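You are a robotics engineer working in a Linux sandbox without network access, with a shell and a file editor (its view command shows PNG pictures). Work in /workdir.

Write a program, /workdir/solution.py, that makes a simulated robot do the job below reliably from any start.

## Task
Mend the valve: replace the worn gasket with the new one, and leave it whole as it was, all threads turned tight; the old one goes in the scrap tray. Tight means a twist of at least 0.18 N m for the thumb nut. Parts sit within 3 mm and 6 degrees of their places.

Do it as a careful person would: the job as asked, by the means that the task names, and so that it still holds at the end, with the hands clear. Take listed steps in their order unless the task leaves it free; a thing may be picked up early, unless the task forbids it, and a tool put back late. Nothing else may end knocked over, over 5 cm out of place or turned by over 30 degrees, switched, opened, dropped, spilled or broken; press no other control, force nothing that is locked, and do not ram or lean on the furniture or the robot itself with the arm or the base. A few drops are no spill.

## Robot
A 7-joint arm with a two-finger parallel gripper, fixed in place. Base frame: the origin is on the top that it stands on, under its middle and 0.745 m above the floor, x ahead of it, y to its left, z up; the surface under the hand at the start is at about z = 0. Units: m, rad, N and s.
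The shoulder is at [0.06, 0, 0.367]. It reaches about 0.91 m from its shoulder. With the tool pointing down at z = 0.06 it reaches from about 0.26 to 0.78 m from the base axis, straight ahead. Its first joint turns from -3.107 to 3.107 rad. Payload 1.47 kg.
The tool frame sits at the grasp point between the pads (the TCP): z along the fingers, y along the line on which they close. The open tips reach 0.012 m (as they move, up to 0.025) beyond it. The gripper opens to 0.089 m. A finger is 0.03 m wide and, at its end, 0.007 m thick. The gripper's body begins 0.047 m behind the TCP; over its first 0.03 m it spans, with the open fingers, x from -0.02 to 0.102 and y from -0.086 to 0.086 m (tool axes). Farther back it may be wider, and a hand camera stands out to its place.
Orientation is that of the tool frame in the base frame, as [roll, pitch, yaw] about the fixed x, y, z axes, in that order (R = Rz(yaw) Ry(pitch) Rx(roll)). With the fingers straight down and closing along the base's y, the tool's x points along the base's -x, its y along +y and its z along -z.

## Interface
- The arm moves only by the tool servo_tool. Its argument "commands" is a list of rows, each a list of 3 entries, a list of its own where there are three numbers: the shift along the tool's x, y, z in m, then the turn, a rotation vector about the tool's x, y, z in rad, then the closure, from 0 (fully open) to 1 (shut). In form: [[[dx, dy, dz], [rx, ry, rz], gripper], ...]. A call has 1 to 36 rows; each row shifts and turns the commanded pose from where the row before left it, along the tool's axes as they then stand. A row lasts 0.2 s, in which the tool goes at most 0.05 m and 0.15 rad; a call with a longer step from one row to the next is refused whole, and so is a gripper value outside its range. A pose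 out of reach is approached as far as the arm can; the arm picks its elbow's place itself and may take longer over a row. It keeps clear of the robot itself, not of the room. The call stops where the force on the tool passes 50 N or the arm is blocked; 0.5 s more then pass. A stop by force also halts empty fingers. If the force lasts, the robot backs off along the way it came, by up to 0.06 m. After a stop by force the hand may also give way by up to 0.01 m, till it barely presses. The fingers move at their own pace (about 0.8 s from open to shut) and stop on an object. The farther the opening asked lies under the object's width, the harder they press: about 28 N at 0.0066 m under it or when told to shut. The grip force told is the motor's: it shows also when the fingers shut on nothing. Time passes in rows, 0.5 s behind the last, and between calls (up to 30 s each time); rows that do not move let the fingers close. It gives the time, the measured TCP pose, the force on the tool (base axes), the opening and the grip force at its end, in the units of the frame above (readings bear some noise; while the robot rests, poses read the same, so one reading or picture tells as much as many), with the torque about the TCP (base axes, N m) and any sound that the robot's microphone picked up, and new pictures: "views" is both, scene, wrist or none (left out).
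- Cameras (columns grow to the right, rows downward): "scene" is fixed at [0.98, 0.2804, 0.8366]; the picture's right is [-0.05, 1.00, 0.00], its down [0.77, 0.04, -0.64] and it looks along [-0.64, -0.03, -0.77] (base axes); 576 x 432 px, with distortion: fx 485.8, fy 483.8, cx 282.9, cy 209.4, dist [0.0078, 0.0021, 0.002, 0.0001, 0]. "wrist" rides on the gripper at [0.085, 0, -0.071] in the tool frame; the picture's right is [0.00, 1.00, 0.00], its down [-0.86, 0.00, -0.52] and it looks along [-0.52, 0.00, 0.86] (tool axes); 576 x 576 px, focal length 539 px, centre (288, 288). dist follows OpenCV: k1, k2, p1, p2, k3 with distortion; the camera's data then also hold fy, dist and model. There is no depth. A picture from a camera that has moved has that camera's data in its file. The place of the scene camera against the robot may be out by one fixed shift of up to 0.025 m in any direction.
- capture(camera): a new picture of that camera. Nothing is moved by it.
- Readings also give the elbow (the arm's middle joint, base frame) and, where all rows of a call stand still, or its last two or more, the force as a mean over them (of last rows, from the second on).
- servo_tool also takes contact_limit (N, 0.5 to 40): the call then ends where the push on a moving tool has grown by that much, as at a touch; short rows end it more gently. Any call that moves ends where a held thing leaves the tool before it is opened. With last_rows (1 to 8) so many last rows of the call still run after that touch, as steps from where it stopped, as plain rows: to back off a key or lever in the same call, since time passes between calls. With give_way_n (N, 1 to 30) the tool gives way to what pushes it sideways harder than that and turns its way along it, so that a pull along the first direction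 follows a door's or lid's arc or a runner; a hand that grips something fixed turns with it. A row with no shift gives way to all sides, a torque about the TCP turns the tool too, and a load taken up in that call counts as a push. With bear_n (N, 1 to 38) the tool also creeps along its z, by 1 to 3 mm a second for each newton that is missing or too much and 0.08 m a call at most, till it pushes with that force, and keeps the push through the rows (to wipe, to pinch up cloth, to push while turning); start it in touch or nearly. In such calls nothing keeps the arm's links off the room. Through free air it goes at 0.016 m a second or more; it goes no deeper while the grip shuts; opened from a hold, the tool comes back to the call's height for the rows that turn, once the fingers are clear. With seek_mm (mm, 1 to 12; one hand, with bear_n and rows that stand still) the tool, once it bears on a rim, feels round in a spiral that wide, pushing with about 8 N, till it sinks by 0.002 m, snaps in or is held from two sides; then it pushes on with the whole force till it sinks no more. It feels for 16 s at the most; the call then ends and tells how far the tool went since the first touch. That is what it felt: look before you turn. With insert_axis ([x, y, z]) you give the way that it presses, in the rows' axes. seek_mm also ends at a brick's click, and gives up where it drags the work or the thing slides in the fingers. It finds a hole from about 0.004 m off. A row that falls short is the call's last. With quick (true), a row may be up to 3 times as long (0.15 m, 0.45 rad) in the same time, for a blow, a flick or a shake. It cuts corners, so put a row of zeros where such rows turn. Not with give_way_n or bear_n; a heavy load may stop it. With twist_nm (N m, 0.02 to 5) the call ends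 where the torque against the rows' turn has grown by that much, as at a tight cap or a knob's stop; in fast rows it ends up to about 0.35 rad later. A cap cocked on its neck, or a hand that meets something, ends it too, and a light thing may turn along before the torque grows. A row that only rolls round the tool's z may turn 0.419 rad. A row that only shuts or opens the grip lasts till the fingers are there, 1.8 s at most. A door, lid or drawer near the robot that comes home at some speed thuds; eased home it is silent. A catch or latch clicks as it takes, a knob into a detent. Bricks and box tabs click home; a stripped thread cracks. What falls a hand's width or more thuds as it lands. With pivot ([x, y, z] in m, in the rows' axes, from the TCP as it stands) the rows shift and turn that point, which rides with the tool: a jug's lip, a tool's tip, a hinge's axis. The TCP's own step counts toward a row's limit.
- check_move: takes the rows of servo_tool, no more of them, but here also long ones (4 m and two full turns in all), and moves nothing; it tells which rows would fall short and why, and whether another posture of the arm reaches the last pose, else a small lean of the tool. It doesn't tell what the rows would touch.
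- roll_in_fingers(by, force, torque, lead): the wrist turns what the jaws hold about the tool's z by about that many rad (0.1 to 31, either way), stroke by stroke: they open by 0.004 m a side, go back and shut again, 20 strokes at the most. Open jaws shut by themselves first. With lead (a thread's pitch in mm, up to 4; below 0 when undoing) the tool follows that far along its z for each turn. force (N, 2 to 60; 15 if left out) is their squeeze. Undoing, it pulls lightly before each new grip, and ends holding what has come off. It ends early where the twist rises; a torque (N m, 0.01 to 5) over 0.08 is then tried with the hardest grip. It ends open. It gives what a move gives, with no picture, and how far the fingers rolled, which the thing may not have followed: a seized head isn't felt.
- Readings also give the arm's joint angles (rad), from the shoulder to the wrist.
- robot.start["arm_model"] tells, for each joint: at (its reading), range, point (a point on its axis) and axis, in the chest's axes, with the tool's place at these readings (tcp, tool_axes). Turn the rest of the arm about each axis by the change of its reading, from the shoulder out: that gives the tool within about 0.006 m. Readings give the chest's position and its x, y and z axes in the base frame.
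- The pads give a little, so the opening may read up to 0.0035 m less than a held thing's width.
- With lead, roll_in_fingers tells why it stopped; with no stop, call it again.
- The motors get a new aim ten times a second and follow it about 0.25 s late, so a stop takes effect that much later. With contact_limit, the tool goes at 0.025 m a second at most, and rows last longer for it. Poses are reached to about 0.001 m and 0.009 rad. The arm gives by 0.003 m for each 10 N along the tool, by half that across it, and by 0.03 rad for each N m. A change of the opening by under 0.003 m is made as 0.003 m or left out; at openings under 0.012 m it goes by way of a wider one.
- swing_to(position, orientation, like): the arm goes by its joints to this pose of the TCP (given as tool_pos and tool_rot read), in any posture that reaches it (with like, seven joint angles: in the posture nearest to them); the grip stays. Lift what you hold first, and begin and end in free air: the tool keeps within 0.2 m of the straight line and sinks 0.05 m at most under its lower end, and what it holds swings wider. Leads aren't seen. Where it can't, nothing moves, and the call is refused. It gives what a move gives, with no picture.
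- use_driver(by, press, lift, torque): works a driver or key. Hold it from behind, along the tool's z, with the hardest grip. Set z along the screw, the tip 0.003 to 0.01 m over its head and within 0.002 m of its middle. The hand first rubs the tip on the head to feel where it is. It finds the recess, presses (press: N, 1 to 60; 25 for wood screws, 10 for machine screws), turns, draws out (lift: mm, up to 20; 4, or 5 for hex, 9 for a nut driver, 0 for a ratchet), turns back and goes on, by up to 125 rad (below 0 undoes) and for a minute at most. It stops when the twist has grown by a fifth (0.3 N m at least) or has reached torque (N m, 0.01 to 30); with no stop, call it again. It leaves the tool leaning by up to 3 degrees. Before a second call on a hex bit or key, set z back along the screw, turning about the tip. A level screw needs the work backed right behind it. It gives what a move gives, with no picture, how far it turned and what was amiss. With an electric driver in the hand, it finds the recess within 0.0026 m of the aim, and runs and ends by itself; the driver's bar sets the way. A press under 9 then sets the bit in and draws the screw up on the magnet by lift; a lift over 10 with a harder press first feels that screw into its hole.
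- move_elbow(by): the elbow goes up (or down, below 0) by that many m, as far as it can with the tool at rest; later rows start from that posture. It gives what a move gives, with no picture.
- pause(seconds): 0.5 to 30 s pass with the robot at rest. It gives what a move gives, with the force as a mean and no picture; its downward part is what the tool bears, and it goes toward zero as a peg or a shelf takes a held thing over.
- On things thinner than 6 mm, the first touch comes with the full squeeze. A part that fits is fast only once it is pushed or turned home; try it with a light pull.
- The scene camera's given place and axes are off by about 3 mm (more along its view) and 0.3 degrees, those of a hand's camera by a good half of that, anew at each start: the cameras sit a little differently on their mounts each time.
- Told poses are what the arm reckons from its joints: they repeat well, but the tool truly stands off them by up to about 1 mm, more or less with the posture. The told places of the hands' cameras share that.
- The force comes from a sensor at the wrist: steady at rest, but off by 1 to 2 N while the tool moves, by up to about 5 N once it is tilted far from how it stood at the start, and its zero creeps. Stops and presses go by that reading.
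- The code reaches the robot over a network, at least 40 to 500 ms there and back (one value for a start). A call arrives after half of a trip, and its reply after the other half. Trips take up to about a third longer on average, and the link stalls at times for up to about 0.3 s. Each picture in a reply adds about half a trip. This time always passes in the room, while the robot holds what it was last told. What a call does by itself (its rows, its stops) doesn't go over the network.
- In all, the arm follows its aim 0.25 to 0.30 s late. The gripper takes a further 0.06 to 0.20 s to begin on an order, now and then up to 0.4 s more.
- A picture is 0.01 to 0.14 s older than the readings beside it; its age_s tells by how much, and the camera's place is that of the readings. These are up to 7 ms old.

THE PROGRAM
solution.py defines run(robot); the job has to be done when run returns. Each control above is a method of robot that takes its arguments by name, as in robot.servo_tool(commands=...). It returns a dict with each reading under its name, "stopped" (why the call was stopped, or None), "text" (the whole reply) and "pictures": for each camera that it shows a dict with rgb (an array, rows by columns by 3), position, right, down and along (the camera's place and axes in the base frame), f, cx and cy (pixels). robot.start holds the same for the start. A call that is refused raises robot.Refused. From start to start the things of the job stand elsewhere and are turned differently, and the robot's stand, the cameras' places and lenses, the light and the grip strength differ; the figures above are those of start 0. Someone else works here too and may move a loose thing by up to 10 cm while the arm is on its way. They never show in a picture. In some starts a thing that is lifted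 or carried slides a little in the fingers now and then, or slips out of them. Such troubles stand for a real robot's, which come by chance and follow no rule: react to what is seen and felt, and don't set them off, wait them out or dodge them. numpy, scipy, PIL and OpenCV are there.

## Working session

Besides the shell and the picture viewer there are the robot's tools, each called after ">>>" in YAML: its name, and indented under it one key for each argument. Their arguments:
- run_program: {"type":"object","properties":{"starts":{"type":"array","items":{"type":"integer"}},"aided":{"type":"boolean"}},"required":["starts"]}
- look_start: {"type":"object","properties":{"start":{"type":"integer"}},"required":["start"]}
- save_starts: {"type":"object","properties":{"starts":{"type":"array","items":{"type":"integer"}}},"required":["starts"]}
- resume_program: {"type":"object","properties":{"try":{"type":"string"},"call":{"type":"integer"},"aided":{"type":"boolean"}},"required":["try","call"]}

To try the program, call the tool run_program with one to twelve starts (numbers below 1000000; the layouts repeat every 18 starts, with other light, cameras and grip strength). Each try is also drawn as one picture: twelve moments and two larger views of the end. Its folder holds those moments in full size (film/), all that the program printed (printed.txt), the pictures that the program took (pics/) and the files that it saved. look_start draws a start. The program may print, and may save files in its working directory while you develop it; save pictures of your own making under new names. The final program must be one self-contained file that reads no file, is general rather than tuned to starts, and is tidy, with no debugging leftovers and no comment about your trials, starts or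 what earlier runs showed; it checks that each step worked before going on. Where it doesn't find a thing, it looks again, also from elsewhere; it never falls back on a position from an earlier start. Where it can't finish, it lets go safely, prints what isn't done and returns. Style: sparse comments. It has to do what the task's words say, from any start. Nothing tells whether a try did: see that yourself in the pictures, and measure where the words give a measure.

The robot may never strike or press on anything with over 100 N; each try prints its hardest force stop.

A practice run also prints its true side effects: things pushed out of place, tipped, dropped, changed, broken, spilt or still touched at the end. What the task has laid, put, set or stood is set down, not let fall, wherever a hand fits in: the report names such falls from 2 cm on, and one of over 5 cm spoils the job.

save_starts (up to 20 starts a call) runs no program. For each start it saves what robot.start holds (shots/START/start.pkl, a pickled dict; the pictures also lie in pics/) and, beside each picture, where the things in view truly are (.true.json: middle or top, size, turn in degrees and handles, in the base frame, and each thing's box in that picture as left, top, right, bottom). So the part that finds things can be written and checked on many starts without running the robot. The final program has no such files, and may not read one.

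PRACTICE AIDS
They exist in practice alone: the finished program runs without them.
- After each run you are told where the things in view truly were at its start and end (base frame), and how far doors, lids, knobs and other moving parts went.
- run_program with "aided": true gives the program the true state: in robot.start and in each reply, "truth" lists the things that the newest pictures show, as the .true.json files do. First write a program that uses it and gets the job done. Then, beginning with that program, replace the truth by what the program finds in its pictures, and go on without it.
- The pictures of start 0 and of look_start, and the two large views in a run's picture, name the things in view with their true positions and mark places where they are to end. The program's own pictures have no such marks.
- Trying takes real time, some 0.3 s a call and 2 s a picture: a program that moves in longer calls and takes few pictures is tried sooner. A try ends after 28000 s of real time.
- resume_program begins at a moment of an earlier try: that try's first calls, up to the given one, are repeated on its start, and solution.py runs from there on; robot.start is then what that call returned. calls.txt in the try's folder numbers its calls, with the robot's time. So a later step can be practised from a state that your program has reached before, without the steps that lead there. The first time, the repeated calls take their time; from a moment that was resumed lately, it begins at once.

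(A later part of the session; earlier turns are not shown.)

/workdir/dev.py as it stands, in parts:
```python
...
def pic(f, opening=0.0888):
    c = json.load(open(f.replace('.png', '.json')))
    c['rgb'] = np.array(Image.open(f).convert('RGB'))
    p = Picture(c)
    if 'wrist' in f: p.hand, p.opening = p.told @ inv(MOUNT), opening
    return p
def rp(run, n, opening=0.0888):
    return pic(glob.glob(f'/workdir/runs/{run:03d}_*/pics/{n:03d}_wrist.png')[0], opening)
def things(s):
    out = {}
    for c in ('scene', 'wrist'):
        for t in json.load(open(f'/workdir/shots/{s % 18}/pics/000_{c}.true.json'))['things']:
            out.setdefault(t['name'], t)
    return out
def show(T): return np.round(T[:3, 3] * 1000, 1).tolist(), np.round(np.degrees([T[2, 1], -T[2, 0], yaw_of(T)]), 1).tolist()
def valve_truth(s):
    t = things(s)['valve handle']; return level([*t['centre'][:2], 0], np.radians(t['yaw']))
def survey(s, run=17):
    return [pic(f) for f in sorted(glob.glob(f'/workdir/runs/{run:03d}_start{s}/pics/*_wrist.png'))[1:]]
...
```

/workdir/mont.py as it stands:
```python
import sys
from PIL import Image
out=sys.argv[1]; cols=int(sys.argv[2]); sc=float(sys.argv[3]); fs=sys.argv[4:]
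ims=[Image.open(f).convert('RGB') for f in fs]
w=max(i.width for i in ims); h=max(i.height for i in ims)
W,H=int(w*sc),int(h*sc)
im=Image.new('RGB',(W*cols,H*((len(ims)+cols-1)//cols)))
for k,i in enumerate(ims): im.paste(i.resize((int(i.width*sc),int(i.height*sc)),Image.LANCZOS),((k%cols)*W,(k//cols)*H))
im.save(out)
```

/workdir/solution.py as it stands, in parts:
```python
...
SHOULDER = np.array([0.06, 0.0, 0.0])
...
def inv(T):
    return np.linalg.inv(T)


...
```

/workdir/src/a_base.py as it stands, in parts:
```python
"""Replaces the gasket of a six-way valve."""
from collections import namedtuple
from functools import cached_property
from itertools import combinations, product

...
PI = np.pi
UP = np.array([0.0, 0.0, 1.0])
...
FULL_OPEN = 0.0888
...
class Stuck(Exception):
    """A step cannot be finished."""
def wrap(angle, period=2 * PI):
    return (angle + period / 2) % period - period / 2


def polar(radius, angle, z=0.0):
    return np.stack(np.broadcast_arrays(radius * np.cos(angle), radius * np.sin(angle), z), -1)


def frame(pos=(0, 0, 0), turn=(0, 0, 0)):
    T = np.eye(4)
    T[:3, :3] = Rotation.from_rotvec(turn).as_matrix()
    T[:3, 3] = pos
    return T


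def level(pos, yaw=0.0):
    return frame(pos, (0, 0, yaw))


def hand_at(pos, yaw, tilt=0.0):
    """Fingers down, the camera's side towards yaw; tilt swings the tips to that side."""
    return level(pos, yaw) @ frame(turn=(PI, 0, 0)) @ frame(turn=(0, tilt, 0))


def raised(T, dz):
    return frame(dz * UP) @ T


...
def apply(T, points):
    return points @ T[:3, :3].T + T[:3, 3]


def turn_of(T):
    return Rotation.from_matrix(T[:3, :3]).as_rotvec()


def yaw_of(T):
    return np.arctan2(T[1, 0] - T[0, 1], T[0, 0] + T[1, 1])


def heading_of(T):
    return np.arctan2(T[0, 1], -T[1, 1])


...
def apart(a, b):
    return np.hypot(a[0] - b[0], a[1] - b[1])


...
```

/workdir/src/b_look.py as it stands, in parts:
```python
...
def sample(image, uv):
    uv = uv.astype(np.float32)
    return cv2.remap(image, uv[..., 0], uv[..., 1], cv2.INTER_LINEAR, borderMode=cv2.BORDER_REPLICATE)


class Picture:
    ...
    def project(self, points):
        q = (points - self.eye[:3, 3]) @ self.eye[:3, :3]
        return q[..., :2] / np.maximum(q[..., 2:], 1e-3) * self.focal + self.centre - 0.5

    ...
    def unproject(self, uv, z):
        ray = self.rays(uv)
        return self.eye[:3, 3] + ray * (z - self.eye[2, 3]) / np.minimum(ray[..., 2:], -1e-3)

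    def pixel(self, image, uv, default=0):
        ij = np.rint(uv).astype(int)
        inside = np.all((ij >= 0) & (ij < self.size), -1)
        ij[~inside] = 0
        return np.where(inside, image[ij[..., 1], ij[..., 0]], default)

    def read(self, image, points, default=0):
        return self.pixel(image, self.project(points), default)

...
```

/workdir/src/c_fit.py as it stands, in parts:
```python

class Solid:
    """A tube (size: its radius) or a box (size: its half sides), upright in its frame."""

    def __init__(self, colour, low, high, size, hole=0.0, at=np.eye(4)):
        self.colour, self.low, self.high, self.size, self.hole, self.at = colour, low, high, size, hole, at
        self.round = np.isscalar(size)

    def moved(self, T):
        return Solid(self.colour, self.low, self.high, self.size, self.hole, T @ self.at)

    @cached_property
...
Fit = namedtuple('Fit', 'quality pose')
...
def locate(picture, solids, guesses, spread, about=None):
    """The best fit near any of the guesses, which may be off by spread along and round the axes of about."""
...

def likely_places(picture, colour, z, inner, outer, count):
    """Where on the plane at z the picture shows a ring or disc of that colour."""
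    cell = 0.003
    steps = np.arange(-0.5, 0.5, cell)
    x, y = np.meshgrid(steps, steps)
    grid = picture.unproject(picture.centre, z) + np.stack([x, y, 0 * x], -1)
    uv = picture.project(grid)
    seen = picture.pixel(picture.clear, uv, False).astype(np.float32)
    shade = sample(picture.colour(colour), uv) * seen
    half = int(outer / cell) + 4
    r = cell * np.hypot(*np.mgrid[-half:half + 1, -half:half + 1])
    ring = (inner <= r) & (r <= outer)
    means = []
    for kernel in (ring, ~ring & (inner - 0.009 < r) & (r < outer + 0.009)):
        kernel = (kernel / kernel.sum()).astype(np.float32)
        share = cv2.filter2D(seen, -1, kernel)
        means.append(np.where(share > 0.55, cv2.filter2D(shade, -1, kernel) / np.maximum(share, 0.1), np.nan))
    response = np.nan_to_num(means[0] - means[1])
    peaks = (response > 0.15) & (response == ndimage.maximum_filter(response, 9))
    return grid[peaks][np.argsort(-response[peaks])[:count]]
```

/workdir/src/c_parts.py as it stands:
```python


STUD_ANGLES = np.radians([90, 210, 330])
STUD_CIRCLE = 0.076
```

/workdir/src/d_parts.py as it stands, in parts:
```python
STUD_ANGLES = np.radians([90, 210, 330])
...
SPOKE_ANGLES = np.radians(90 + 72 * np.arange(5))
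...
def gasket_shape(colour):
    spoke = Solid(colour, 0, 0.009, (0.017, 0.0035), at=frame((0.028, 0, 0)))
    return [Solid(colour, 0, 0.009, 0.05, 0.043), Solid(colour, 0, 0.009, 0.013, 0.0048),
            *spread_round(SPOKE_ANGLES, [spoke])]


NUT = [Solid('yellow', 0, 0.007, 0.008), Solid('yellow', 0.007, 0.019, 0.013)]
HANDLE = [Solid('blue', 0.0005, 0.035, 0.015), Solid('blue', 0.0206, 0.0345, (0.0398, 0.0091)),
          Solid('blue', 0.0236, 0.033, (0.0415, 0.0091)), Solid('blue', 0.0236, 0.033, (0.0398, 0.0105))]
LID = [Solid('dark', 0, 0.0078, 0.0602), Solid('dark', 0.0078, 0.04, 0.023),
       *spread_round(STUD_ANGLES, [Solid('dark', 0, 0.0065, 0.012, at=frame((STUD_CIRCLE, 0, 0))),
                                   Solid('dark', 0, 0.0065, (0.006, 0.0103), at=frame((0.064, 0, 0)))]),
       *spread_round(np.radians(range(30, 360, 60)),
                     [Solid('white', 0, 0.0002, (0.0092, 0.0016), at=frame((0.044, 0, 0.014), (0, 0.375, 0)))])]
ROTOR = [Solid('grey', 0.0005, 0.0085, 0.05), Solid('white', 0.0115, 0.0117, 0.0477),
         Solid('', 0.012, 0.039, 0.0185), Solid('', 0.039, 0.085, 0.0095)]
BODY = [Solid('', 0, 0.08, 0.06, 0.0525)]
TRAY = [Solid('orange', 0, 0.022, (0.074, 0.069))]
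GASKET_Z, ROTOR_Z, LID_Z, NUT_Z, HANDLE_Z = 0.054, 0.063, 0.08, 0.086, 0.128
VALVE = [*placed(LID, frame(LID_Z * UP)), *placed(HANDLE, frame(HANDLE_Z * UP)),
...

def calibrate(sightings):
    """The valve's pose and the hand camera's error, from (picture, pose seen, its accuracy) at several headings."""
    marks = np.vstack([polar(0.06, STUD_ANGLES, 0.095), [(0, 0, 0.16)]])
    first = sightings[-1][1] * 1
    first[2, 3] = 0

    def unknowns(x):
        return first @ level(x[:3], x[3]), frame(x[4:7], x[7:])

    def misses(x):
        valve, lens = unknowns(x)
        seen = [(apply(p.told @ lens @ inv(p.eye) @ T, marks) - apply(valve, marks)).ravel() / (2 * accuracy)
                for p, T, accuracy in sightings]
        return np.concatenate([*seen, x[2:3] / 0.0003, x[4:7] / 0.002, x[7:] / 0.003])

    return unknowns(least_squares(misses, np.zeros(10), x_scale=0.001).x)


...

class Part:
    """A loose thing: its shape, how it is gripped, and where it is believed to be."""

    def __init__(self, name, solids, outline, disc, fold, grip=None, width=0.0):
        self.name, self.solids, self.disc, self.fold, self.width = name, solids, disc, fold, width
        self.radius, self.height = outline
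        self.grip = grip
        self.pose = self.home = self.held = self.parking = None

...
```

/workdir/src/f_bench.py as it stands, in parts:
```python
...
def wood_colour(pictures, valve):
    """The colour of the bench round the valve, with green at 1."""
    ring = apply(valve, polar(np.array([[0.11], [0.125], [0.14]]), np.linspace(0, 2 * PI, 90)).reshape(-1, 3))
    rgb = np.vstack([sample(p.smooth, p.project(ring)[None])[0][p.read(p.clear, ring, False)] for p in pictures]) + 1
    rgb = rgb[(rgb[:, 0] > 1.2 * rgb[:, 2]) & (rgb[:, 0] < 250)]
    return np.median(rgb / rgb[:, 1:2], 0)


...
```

```bash
cd /workdir && python3 mont.py pics/m.png 4 0.7 runs/013_start15/pics/{315,326,329,331,348,350,362,364,368,372,390,396}_wrist.png; cat runs/013_start15/printed.txt | cut -c1-260 | head -60
```

```text
[0.058, 1.087, 0.208, 1.108, -0.321, 0.534, 0.183]
[-0.178, 0.48, 0.094, 1.948, 0.614, 0.469, -1.304]
down 446.3 [0.6188, -0.0651, 0.0333] [3.141, -0.443, 0.698] F [-0.1, -0.3, 0.4] T [0.03, 0.03, 0.02] w 0.0159 0.0 q7 -1.709 stopped in row 1: the force on the tool changed by as much as was aske
grip 447.6 [0.6191, -0.065, 0.0341] [3.141, -0.443, 0.7] F [-0.8, 0.1, 2.4] T [0.02, -0.02, 0.0] w 0.0068 27.7 q7 -1.707 mean force: [-0.65, -0.01, 2.0]
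    new gasket [0.631, -0.054, 0.141] [0.1, 0.095, 0.009] -158.0 1 [0.136, 0.146]
[-0.323, 0.08, 0.426, 2.562, 0.967, 0.351, -1.737]
    new gasket [0.492, 0.074, 0.09] [0.1, 0.095, 0.009] -144.0 0 [0.085, 0.095]
insert 453.7 [0.4829, 0.0618, 0.1142] [-3.134, -0.44, 0.942] F [-0.8, -0.1, 0.9] T [-0.01, 0.01, 0.0] w 0.0068 28.6 q7 -1.967 stopped in row 1: the force on the tool changed by as much as was aske
[0.48290884 0.06147604 0.08550788]
    new gasket [0.492, 0.075, 0.084] [0.1, 0.095, 0.009] -144.0 1 [0.079, 0.09]
    new gasket [0.494, 0.08, 0.078] [0.1, 0.095, 0.009] -139.0 20 [0.056, 0.1]
    valve rotor [0.499, 0.085, 0.127] [0.1, 0.1, 0.085] 1.0 2 [0.084, 0.171]
rotor 474.3 [0.4998, 0.085, 0.1543] [3.14, 0.0, -0.007] F [0.0, 0.7, -1.3] T [-0.05, -0.02, 0.0] w 0.018 27.6 q7 0.084 stopped in row 1: the force on the tool changed by as much as was aske
    valve rotor [0.499, 0.085, 0.106] [0.1, 0.1, 0.085] 1.0 0 [0.063, 0.149]
    new gasket [0.5, 0.085, 0.059] [0.1, 0.095, 0.009] -136.0 0 [0.054, 0.063]
    valve rotor [0.5, 0.085, 0.106] [0.1, 0.1, 0.085] 1.0 0 [0.063, 0.148]
    valve spring [0.5, 0.084, 0.084] [0.031, 0.029, 0.02] 1.0 0 [0.074, 0.094]
    thrust washer [0.5, 0.084, 0.097] [0.034, 0.034, 0.006] 1.0 0 [0.094, 0.1]
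 484.6 [0.2999, 0.0509, 0.0499] [-3.141, -0.002, 0.001] F [-0.1, 0.1, 0.4] T [-0.02, 0.0, -0.01] w 0.06 0.1 q7 -0.265 
 486.4 [0.2999, 0.0507, 0.0503] [-3.14, 0.002, 0.002] F [0.2, 0.5, 0.1] T [-0.09, 0.04, 0.0] w 0.0456 27.7 q7 -0.265 mean force: [0.09, 0.16, 1.0]
    valve lid [0.299, 0.064, 0.02] [0.156, 0.15, 0.04] 0.0 0 [0.0, 0.04]
lift 488.8 [0.2985, 0.0495, 0.2195] [-3.141, 0.004, 0.002] F [-0.2, 0.5, -1.5] T [-0.08, -0.02, 0.0] w 0.0456 28.3 q7 0.445 
time_s: 488.8
tool_pos: [0.2985, 0.0495, 0.2195]
tool_rot: [-3.141, 0.004, 0.002]
force: [-0.2, 0.5, -1.5]
wrist_torque: [-0.08, -0.02, 0.0]
gripper_width: 0.0456
grip_force: 28.3
joint angles: [0.541, -0.721, -0.384, 2.943, -0.318, 0.911, 0.445]
elbow: [-0.0641, -0.0982, 0.6191]
joints allow a turn about the tool's z of: [3.142, -4.189]
chest position: [-0.0001, -0.0001, 0.3669]
chest axes: [[1.0, 0.0, 0.0], [0.0, 1.0, 0.0], [0.0, 0.0, 1.0]]
    valve lid [0.297, 0.063, 0.189] [0.156, 0.15, 0.04] 0.0 0 [0.169, 0.209]
over 490.7 [0.5009, 0.0844, 0.2206] [-3.136, -0.001, 0.0] F [-0.3, 0.0, -1.4] T [0.0, -0.04, 0.0] w 0.0456 27.6 q7 0.138 
    valve lid [0.499, 0.099, 0.175] [0.156, 0.15, 0.04] 0.0 0 [0.154, 0.195]
lid 495.5 [0.4999, 0.085, 0.1543] [3.138, 0.0, 0.002] F [0.3, 0.4, -1.5] T [-0.06, 0.01, 0.01] w 0.0456 27.8 q7 0.056 
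    valve lid [0.499, 0.099, 0.124] [0.156, 0.15, 0.04] 0.0 0 [0.104, 0.145]
lid 497.8 [0.5009, 0.0855, 0.1301] [-3.138, -0.005, -0.009] F [-0.5, -0.3, 0.0] T [-0.06, -0.1, -0.02] w 0.0456 27.4 q7 -0.005 stopped in row 1: the force on the tool changed by as much as was aske
    valve lid [0.5, 0.099, 0.1] [0.156, 0.15, 0.04] 0.0 0 [0.08, 0.12]
    valve rotor [0.5, 0.085, 0.106] [0.1, 0.1, 0.085] 1.0 0 [0.063, 0.148]
    valve lid [0.5, 0.099, 0.1] [0.156, 0.15, 0.04] 0.0 0 [0.08, 0.12]
grip 509.2 [0.3599, -0.0502, 0.0317] [-3.14, 0.002, 0.002] F [-0.1, 0.4, 0.8] T [-0.05, 0.04, 0.0] w 0.0256 27.5 q7 -0.869 mean force: [0.02, 0.25, 0.64]
lift 511.0 [0.3575, -0.0496, 0.2001] [3.138, 0.0, 0.002] F [0.2, 0.2, 0.1] T [-0.03, 0.03, 0.0] w 0.0256 28.0 q7 0.168 
    thumb nut [0.5, 0.16, 0.113] [0.026, 0.026, 0.019] 17.0 0 [0.103, 0.122]
    thumb nut [0.429, -0.05, 0.01] [0.026, 0.026, 0.019] -111.0 0 [0.0, 0.019]
    thumb nut [0.501, -0.05, 0.01] [0.026, 0.026, 0.019] -103.0 0 [0.0, 0.019]
on 521.0 [0.4995, 0.1614, 0.1238] [3.142, 0.005, 2.51] F [-0.6, 0.0, 0.6] T [-0.03, 0.03, 0.0] w 0.0256 27.7 q7 -2.499 stopped in row 1: the force on the tool changed by as much as was aske
    thumb nut [0.5, 0.161, 0.102] [0.026, 0.026, 0.019] 18.0 0 [0.092, 0.111]
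    thumb nut [0.429, -0.05, 0.01] [0.026, 0.026, 0.019] -111.0 0 [0.0, 0.019]
    thumb nut [0.501, -0.05, 0.01] [0.026, 0.026, 0.019] -103.0 0 [0.0, 0.019]
spin 524.4 [0.4997, 0.161, 0.1228] [-3.138, -0.002, -1.887] F [0.4, -0.4, 0.1] T [-0.04, 0.26, -0.02] w 0.0256 28.2 q7 1.485 
[[0.091, 0.11], [0.0, 0.019], [0.0, 0.019]]
spin 534.1 [0.4998, 0.161, 0.1219] [-3.14, 0.0, -1.894] F [1.5, 2.8, -0.2] T [-0.01, -0.05, 0.03] w 0.0244 28.2 q7 1.485 
[[0.091, 0.11], [0.0, 0.019], [0.0, 0.019]]
spin 543.5 [0.4998, 0.1612, 0.1209] [-3.141, 0.002, -1.894] F [0.6, 1.7, 0.1] T [-0.12, -0.15, 0.03] w 0.026 27.5 q7 1.485 
[[0.09, 0.109], [0.0, 0.019], [0.0, 0.019]]
spin 553.2 [0.4998, 0.161, 0.1197] [3.138, 0.009, -1.892] F [0.3, 2.0, 0.0] T [0.02, 0.06, 0.03] w 0.0244 28.0 q7 1.473 
spin 562.5 [0.5002, 0.1617, 0.1185] [3.141, 0.007, -1.894] F [-1.6, 2.5, -0.1] T [0.01, 0.05, -0.03] w 0.0256 28.1 q7 1.477 
```

View /workdir/pics/m.png

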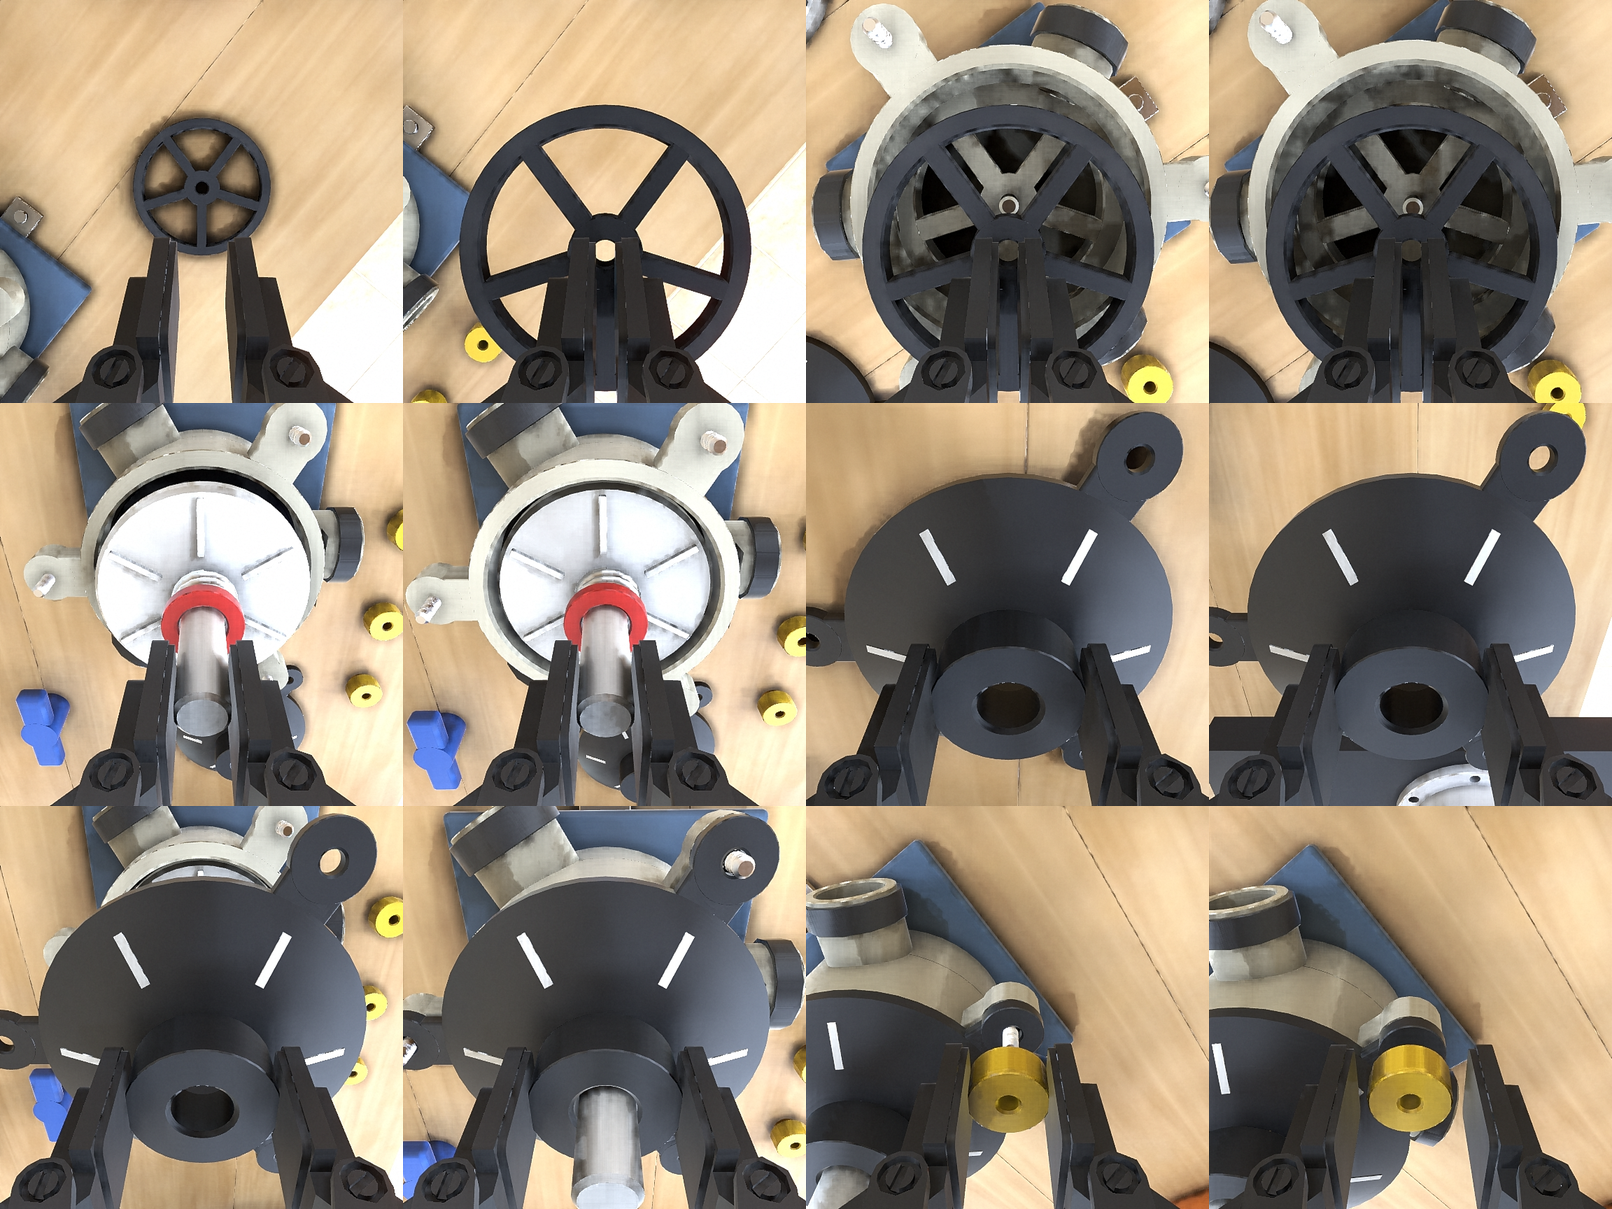

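```bash
cd /workdir && python3 mont.py pics/m.png 4 0.6 runs/009_start15/pics/{245,287,289,291,297,300}_wrist.png runs/010_start15/pics/{305,310}_wrist.png; python3 - <<'E'
exec(open('/workdir/dev.py').read())
for s in range(18):
    t = things(s); V = valve_truth(s)
    def loc(p): return np.round(apply(inv(V), np.array(p, float))[:2], 3)
    tr = t.get('valve scrap') or t.get('scrap tray')
    L = t.get('leaflet')
    print(s, 'r', round(apart(V[:3,3], SHOULDER),3), 'sh', loc(SHOULDER), 'new', loc(t['new gasket']['centre']) if 'new gasket' in t else None, 'tray', tr and loc(tr.get('top', tr.get('centre'))), 'leaf', L and (loc(L['centre']), L['yaw']-round(np.degrees(yaw_of(V)))))
E
```

```text
0 r 0.409 sh [-0.408 -0.028] new [ 0.117 -0.115] tray [ 0.29 -0.13] leaf (array([0.07 , 0.261]), -15.0)
1 r 0.38 sh [-0.358 -0.127] new [ 0.202 -0.021] tray [0.365 0.065] leaf None
2 r 0.38 sh [-0.358 -0.127] new [0.165 0.105] tray [0.365 0.065] leaf None
3 r 0.317 sh [-0.308 -0.077] new [ 0.149 -0.081] tray [0.365 0.065] leaf (array([-0.036,  0.308]), -14.0)
4 r 0.366 sh [-0.358 -0.078] new [ 0.18  -0.105] tray [0.365 0.065] leaf None
5 r 0.257 sh [-0.257  0.007] new [ 0.207 -0.001] tray [0.365 0.065] leaf None
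6 r 0.358 sh [-0.357 -0.028] new [0.016 0.141] tray [0.366 0.064] leaf None
7 r 0.317 sh [-0.308 -0.077] new [ 0.181 -0.045] tray [0.365 0.065] leaf None
8 r 0.255 sh [-0.24  -0.085] new [ 0.163 -0.111] tray [0.365 0.065] leaf (array([0.121, 0.315]), -14.0)
9 r 0.261 sh [-0.257 -0.042] new [ 0.232 -0.102] tray [0.365 0.065] leaf None
10 r 0.415 sh [-0.408 -0.077] new [ 0.206 -0.076] tray [0.365 0.065] leaf None
11 r 0.455 sh [-0.44   0.115] new [0.199 0.013] tray [0.365 0.065] leaf (array([-0.101,  0.223]), -2.0)
12 r 0.38 sh [-0.358 -0.127] new [ 0.142 -0.054] tray [0.365 0.065] leaf None
13 r 0.427 sh [-0.407 -0.127] new [ 0.166 -0.062] tray [0.365 0.065] leaf None
14 r 0.317 sh [-0.308 -0.077] new [0.199 0.019] tray [0.365 0.065] leaf (array([-0.037,  0.241]), -9.0)
15 r 0.448 sh [-0.44  -0.085] new [ 0.187 -0.091] tray [0.365 0.065] leaf None
16 r 0.333 sh [-0.308 -0.128] new [ 0.159 -0.11 ] tray [0.366 0.064] leaf None
17 r 0.333 sh [-0.308 -0.128] new [ 0.01  -0.141] tray [0.366 0.064] leaf None
```

View /workdir/pics/m.png

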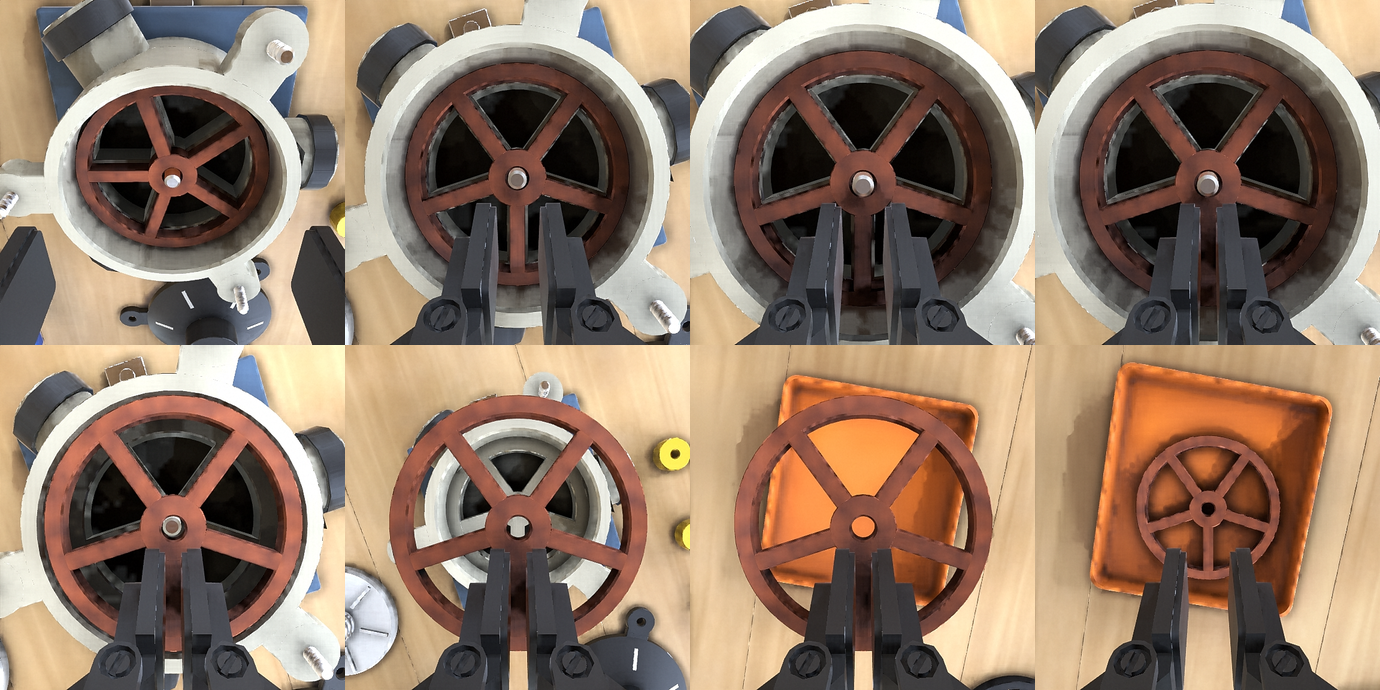

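```bash
cd /workdir && cut -c1-200 runs/014_start15/printed.txt | head -24; grep -h "spin" runs/013_start15/printed.txt | cut -c1-250 | tail -5; tail -3 runs/013_start15/printed.txt | cut -c1-400; grep -h -i "left\|leaves\|slip" runs/*/printed.txt | cut -c1-300 | head
```

```text
now yaw -0.34 T 0.03 F [2.5, 0.6, 0.6] 0.024 [] 3.0
back yaw 0.265 T 0.02 F [0.0, 0.0, 0.4] 0.024 [] 37.0
0 yaw 0.187 T 0.0 F [0.4, 0.3, 0.3] 0.024 [] 33.0
1 yaw 0.107 T 0.05 F [-1.0, 1.2, 1.8] 0.024 [] 28.0
2 yaw 0.024 T 0.09 F [-0.5, 1.0, 1.4] 0.024 [] 24.0
3 yaw -0.054 T -0.01 F [0.0, 1.0, 0.4] 0.024 [] 19.0
4 yaw -0.133 T -0.03 F [-0.4, 0.7, 0.3] 0.024 [] 15.0
5 yaw -0.215 T 0.1 F [0.9, 0.2, 0.3] 0.024 [] 10.0
6 yaw -0.292 T 0.19 F [1.1, 1.0, 0.1] 0.024 [] 6.0
7 yaw -0.37 T 0.1 F [0.5, -0.1, -0.1] 0.024 [] 2.0
8 yaw -0.448 T 0.08 F [-1.2, 0.0, 1.9] 0.024 [] -2.0
9 yaw -0.531 T 0.13 F [-0.8, 0.0, 2.1] 0.024 [] -6.0
10 yaw -0.609 T 0.19 F [-0.9, -0.1, 2.5] 0.0244 [] -10.0
11 yaw -0.688 T 0.23 F [1.4, 0.8, 0.0] 0.0244 [] -14.0
12 yaw -0.77 T 0.23 F [-1.5, 0.8, 1.2] 0.0248 [] -16.0
13 yaw -0.847 T 0.25 F [1.3, 0.8, 0.0] 0.0252 [] -17.0
    valve handle [0.5, 0.085, 0.176] [0.084, 0.03, 0.035] 1.0 0 [0.158, 0.194]
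on 660.2 [0.5, 0.0849, 0.1705] [3.137, 0.005, 0.0] F [-0.5, 0.0, 1.1] T [0.0, 0.04, 0.0] w 0.03 28.0 q7 0.106 stopped in row 1: the force on the tool changed by as much as was aske
    valve handle [0.5, 0.085, 0.146] [0.084, 0.03, 0.035] 1.0 0 [0.129, 0.164]
push 661.4 [0.4999, 0.0846, 0.1703] [3.14, -0.005, 0.0] F [-0.5, -0.4, 2.6] T [0.0, 0.07, -0.01] w 0.03 28.0 q7 0.103 
    valve handle [0.5, 0.085, 0.146] [0.084, 0.03, 0.035] 1.0 0 [0.129, 0.164]
push 662.6 [0.5002, 0.0847, 0.1703] [3.141, 0.002, -0.002] F [-4.1, -2.0, 8.2] T [-0.14, 0.1, -0.02] w 0.03 28.0 q7 0.099 
    valve handle [0.5, 0.085, 0.146] [0.084, 0.03, 0.035] 1.0 0 [0.129, 0.164]
push 663.7 [0.5002, 0.0847, 0.1702] [3.141, 0.002, -0.002] F [-6.8, -3.6, 16.4] T [-0.17, 0.19, -0.01] w 0.03 28.3 q7 0.099 
spin 562.5 [0.5002, 0.1617, 0.1185] [3.141, 0.007, -1.894] F [-1.6, 2.5, -0.1] T [0.01, 0.05, -0.03] w 0.0256 28.1 q7 1.477 
spin 571.7 [0.5, 0.1618, 0.1173] [-3.141, 0.003, -1.894] F [-1.3, 2.0, 0.0] T [0.09, -0.05, -0.02] w 0.0256 27.5 q7 1.475 
spin 580.9 [0.4998, 0.1608, 0.1159] [-3.14, 0.002, -1.894] F [-0.5, -0.4, -0.1] T [-0.03, 0.0, 0.02] w 0.0248 28.3 q7 1.473 
spin 589.9 [0.4999, 0.1613, 0.1151] [-3.14, 0.0, -1.895] F [-0.8, 0.3, 0.2] T [-0.16, -0.04, 0.03] w 0.026 28.8 q7 1.475 
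spin 598.5 [0.4991, 0.1617, 0.1146] [-3.138, 0.005, -0.26] F [-1.3, 0.4, 0.2] T [0.0, 0.23, -0.34] w 0.024 27.5 q7 -0.079 stopped in row 9: the torque grew by the amount asked; the commanded p
    thumb nut [0.5, 0.161, 0.096] [0.026, 0.026, 0.019] 6.0 0 [0.086, 0.105]
    thumb nut [0.429, -0.05, 0.01] [0.026, 0.026, 0.019] -111.0 0 [0.0, 0.019]
    thumb nut [0.501, -0.05, 0.01] [0.026, 0.026, 0.019] -103.0 0 [0.0, 0.019]
```

```bash
cd /workdir && rm src/c_parts.py && python3 - <<'E'
import re
def sub(f, a, b):
    s = open(f).read(); assert s.count(a) == 1, (f, a, s.count(a)); open(f, 'w').write(s.replace(a, b))
sub('src/a_base.py', "from collections import namedtuple\n", "from collections import namedtuple\nfrom dataclasses import dataclass\n")
s = open('src/a_base.py').read().rstrip('\n') + '\n'; open('src/a_base.py', 'w').write(s)
sub('src/c_fit.py', '''def likely_places(picture, colour, z, inner, outer, count):
    """Where on the plane at z the picture shows a ring or disc of that colour."""
    cell = 0.003
    steps = np.arange(-0.5, 0.5, cell)
    x, y = np.meshgrid(steps, steps)
    grid = picture.unproject(picture.centre, z) + np.stack([x, y, 0 * x], -1)
    uv = picture.project(grid)
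    seen = picture.pixel(picture.clear, uv, False).astype(np.float32)
    shade = sample(picture.colour(colour), uv) * seen
    half = int(outer / cell) + 4
    r = cell * np.hypot(*np.mgrid[-half:half + 1, -half:half + 1])
''', '''def plan_view(picture, z):
    """A grid on the plane at z, its pixels in the picture, and which of them show."""
    steps = np.arange(-0.5, 0.5, PLAN_CELL)
    x, y = np.meshgrid(steps, steps, indexing='ij')
    grid = picture.unproject(picture.centre, z) + np.stack([x, y, 0 * x], -1)
    uv = picture.project(grid)
    return grid, uv, picture.pixel(picture.clear, uv, False).astype(np.float32)


def stencil(radius):
    half = int(radius / PLAN_CELL) + 4
    return PLAN_CELL * np.mgrid[-half:half + 1, -half:half + 1]


def likely_places(picture, colour, z, inner, outer, count):
    """Where on the plane at z the picture shows a ring or disc of that colour."""
    grid, uv, seen = plan_view(picture, z)
    shade = sample(picture.colour(colour), uv) * seen
    r = np.hypot(*stencil(outer))
''')
sub('src/c_fit.py', "\n\nclass Solid:", "\n\nPLAN_CELL = 0.003\n\n\nclass Solid:")
s = open('src/d_parts.py').read()
s = s[:s.index('class Part:')].replace("TRAY = [Solid('orange', 0, 0.022, (0.074, 0.069))]\n", "")
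s = s.replace('def calibrate(', '''def spot_tray(picture):
    """The orange tray; the quality is the share of it that shows."""
    grid, uv, seen = plan_view(picture, 0.018)
    orange, red = (sample(picture.colour(name), uv) for name in ('orange', 'red'))
    votes = seen * (2 * orange + red - 1)
    x, y = stencil(0.1)
    best = Fit(0.0, None)
    for yaw in np.radians(np.arange(0, 90, 6)):
        along, across = x * np.cos(yaw) + y * np.sin(yaw), y * np.cos(yaw) - x * np.sin(yaw)
        square = (np.maximum(abs(along), abs(across)) < 0.073).astype(np.float32)
        score = cv2.filter2D(votes, -1, square / square.sum(), borderType=cv2.BORDER_CONSTANT)
        if score.max() > best.quality:
            best = Fit(score.max(), level(grid.reshape(-1, 3)[score.argmax()] * [1, 1, 0], yaw))
    return best


def calibrate(''')
s += '''@dataclass(eq=False)
class Part:
    """A loose thing: its shape, how it is gripped, and where it is believed to be."""
    name: str
    solids: list
    radius: float
    height: float
    ring: tuple  # height, inner and outer radius of what shows from above
    fold: int  # how many turns of it look alike, 0 if all do
    grips: list
    width: float
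    opening: float
    lead: float  # how far above its seat it first meets the valve
    pose: np.ndarray = None
    home: np.ndarray = None
    parking: np.ndarray = None
    held: np.ndarray = None  # its pose in the hand
    habit: np.ndarray = None  # the grip by which it was taken off

    def turned_like(self, T, other):
        """Of the poses that look the same as T, the one turned most like the other."""
        turn = yaw_of(inv(T) @ other)
        return T @ level((0, 0, 0), turn - wrap(turn, 2 * PI / self.fold) if self.fold else turn)

    def hunt(self, picture, floor=0.0, taken=()):
        """Looks all over the picture for the thing, standing upright."""
        z, inner, outer = self.ring
        places = likely_places(picture, self.solids[0].colour, floor + z, inner, outer, 5)
        yaws = np.arange(0, 2 * PI / self.fold, 0.2) if self.fold in (2, 3, 5) else [0.0]
        slack = max(0.004, self.height / 6)
        fits = [locate(picture, self.solids, [level((x, y, floor), a) for a in yaws], (slack, slack, 0.001, 0, 0, 0.1))
                for x, y, _ in places if all(apart((x, y), other) > 0.02 for other in taken)]
        return max(fits, key=lambda found: found.quality, default=Fit(0.0, None))


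def turns(count):
    return [level((0, 0, 0), 2 * PI * k / count) for k in range(count)]


def from_above(z, count=24):
    return [T @ hand_at(z * UP, 0.0) for T in turns(count)]


def make_parts():
    """The handle, the nuts, the lid, the rotor, the worn gasket and the new one."""
    corner = hand_at(polar(0.032, SPOKE_ANGLES[0], 0.0022), SPOKE_ANGLES[0] + PI, 0.44)
    by_a_spoke = [T @ corner @ frame((0.015, 0, -0.025)) for T in turns(5)]
    return (Part('handle', HANDLE, 0.042, 0.035, (0.03, 0, 0.014), 2, from_above(0.042, 2), 0.03, 0.048, 0.021),
            [Part('thumb nut', NUT, 0.013, 0.019, (0.015, 0, 0.013), 0, from_above(0.034), 0.025, 0.038, 0.006)
             for _ in STUD_ANGLES],
            Part('lid', LID, 0.088, 0.04, (0.01, 0, 0.06), 3, from_above(0.05), 0.046, 0.062, 0.05),
            Part('rotor', ROTOR, 0.05, 0.085, (0.01, 0.02, 0.05), 6, from_above(0.087), 0.018, 0.036, 0.018),
            *(Part(name, gasket_shape(colour), 0.05, 0.009, (0.006, 0.043, 0.05), 5, by_a_spoke, 0.007, 0.016, 0.027)
              for name, colour in (('worn gasket', 'red'), ('new gasket', 'dark'))))
'''
open('src/d_parts.py', 'w').write(s)
E
cat > src/e_arm.py <<'E'


class Dropped(Stuck):
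    """What the hand held has left it."""


def azimuth(T):
    return np.arctan2(T[1, 3], T[0, 3] - SHOULDER[0])


def coordinates(T):
    """Bearing, distance, height, heading off the bearing, and lean."""
    lean = turn_of(inv(hand_at(T[:3, 3], heading_of(T))) @ T)
    return np.array([azimuth(T), apart(T[:3, 3], SHOULDER), T[2, 3], wrap(heading_of(T) - azimuth(T)), *lean])


def from_coordinates(c):
    return hand_at(SHOULDER + polar(c[1], c[0], c[2]), c[0] + c[3]) @ frame(turn=c[4:])


def way(start, goal, step):
    """Poses that ease from start to goal, round the robot and never through the wrist's end stop."""
    a, b = coordinates(start), coordinates(goal)
    b[0] = a[0] + wrap(b[0] - a[0])
    d = b - a
    length = np.linalg.norm([d[0] * max(a[1], b[1]), d[1], d[2]])
    count = int(1.35 * max(length / step, (abs(d[0] + d[3]) + np.linalg.norm(d[4:])) / 0.14)) + 1
    t = np.linspace(0, 1, count + 1)[1:]
    return [from_coordinates(a + d * share) for share in 0.4 * t + 0.3 * (1 - np.cos(PI * t))]


def row(start, goal, opening):
    step = inv(start) @ goal
    return [step[:3, 3].tolist(), turn_of(step).tolist(), float(np.clip(1 - opening / FULL_OPEN, 0, 1))]


class Arm:
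    """Moves the hand and keeps track of the commanded pose, from which all rows count."""

    def __init__(self, robot):
        self.robot = robot
        self.now = robot.start
        self.aim, self.readings = self.pose, 1
        self.opening = self.width
        self.holding = 0.0
        self.lens = np.eye(4)
        self.balance = np.ones(3, np.float32)

    @property
    def pose(self):
        T = frame(self.now['tool_pos'])
        T[:3, :3] = Rotation.from_euler('xyz', self.now['tool_rot']).as_matrix()
        return T

    @property
    def width(self):
        return self.now['gripper_width']

    @property
    def push(self):
        return self.now['force'][2]

    @property
    def twist(self):
        return self.now['wrist_torque'][2]

    def follow(self, poses, **guards):
        """Passes through the poses; tells whether nothing stopped it."""
        for first in range(0, len(poses), 36):
            some = [self.aim, *poses[first:first + 36]]
            self.now = self.robot.servo_tool(commands=[row(a, b, self.opening) for a, b in zip(some, some[1:])], **guards)
            self.aim = some[-1]
            if self.now['stopped'] or 'bear_n' in guards:
                self.aim, self.readings = self.pose, 0
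            if self.width < self.holding - 0.004:
                self.holding = 0.0
                raise Dropped('it slipped out of the fingers')
            if self.now['stopped']:
                return False
        return True

    def trim(self):
        """In free air the readings scatter round the commanded pose."""
        self.readings = min(self.readings + 1, 4)
        error = inv(self.aim) @ self.pose
        self.aim = self.aim @ frame(error[:3, 3] / self.readings, turn_of(error) / self.readings)

    def move(self, goal, step=0.04):
        if not self.follow(way(self.aim, goal, step) + [goal]):
            raise Stuck('the arm was stopped on its way')
        self.trim()

    def glide(self, goal, limit, step=0.0015):
        """Goes straight up or down to the goal, but ends at a touch; tells whether it got there."""
        height = self.aim[2, 3] - goal[2, 3]
        poses = [raised(goal, z) for z in np.linspace(height, 0, int(abs(height) / step) + 2)]
        readings = self.readings
        if self.follow(poses, contact_limit=limit):
            return True
        self.aim, self.readings = raised(goal, self.pose[2, 3] - goal[2, 3]), min(readings, 2)
        return False

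    def roll(self, angle, pitch=0.0, step=0.41, **guards):
        """Opens or shuts as set, then turns clockwise about the fingers' axis, sinking as on a thread."""
        angles = np.linspace(0, angle, int(abs(angle) / step) + 2)
        return self.follow([self.aim @ level(pitch * a / (2 * PI) * UP, a) for a in angles], **guards)

    def roll_room(self):
        """How far the hand can roll anticlockwise and clockwise."""
        off, joint = coordinates(self.aim)[3], self.now['joint angles'][6]
        return min(2.3 - off, 2.6 + joint), min(2.3 + off, 2.6 - joint)

    def set_fingers(self, opening):
        self.opening, self.holding = opening, 0.0
        self.follow([self.aim])

    def swing(self, goal):
        """Goes to a pose in free air, with the elbow up and the wrist unwound."""
        bearing = float(azimuth(goal))
        like = [bearing, 0, 0, 1.9, 0, 1.2, float(wrap(bearing - heading_of(goal)))]
        angles = Rotation.from_matrix(goal[:3, :3]).as_euler('xyz')
        try:
            self.now = self.robot.swing_to(position=goal[:3, 3].tolist(), orientation=angles.tolist(), like=like)
        except self.robot.Refused:
            self.move(goal)
        else:
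            self.aim, self.readings = self.pose, 1

    def picture(self, camera='wrist'):
        data = self.robot.capture(camera=camera)['pictures'][camera]
        if camera != 'wrist':
            return Picture(data)
        picture = Picture(data, self.pose, self.width)
        picture.eye, picture.balance = picture.told @ self.lens, self.balance
        return picture
E
python3 - <<'E'
exec(open('/workdir/dev.py').read())
for s in range(12):
    ps = survey(s); V = valve_truth(s)
    t = things(s); tr = t.get('valve scrap') or t.get('scrap tray')
    bal = (WOOD / WOOD[1] / wood_colour(ps, V)).astype(np.float32)
    out = []
    sc = pic(f'/workdir/shots/{s}/pics/000_scene.png')
    for p in ps + [sc]:
        p.balance = bal if p is not sc else (WOOD / WOOD[1] / wood_colour([sc], V)).astype(np.float32)
        t0 = time.time(); f = spot_tray(p)
        out.append((round(float(f.quality), 2), f.pose is not None and round(apart(f.pose[:3, 3], tr.get('top', tr.get('centre'))) * 1000)))
    print(s, out, round(time.time() - t0, 2))
for n in (305, 310):
    p = rp(10, n, 0.007); f = spot_tray(p); print(f.quality, show(f.pose))
E
```

```text
0 [(0.14, 8), (0.0, 637), (0.0, 258), (0.97, 5), (0.98, 20)] 0.08
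1 [(0.36, 12), (0.0, 698), (0.0, 257), (0.53, 17), (0.96, 25)] 0.08
2 [(0.28, 17), (0.0, 309), (0.0, 46), (0.44, 17), (0.97, 26)] 0.08
3 [(0.1, 14), (0.0, 501), (0.0, 262), (0.06, 21), (0.98, 24)] 0.09
4 [(0.05, 20), (0.0, 831), (0.0, 216), (0.34, 16), (0.97, 27)] 0.08
5 [(0.96, 3), (0.0, 397), (0.0, 505), (0.0, 592), (0.95, 17)] 0.08
6 [(0.31, 18), (0.0, 958), (0.0, 176), (0.09, 22), (0.97, 7)] 0.09
7 [(0.25, 17), (0.0, 255), (0.0, 91), (0.42, 18), (0.96, 8)] 0.08
8 [(0.12, 24), (0.0, 496), (0.0, 333), (0.66, 17), (0.96, 23)] 0.09
9 [(0.97, 2), (0.0, 461), (0.0, 532), (0.0, 562), (0.96, 13)] 0.08
10 [(0.21, 20), (0.0, 845), (0.0, 36), (0.45, 21), (0.97, 25)] 0.09
11 [(0.92, 8), (0.0, 713), (0.0, 513), (0.0, 518), (0.97, 24)] 0.08
0.50094867 ([867.3, 152.6, 0.0], [0.0, -0.0, 0.0])
0.634714 ([867.0, 148.4, 0.0], [0.0, -0.0, 0.0])
```

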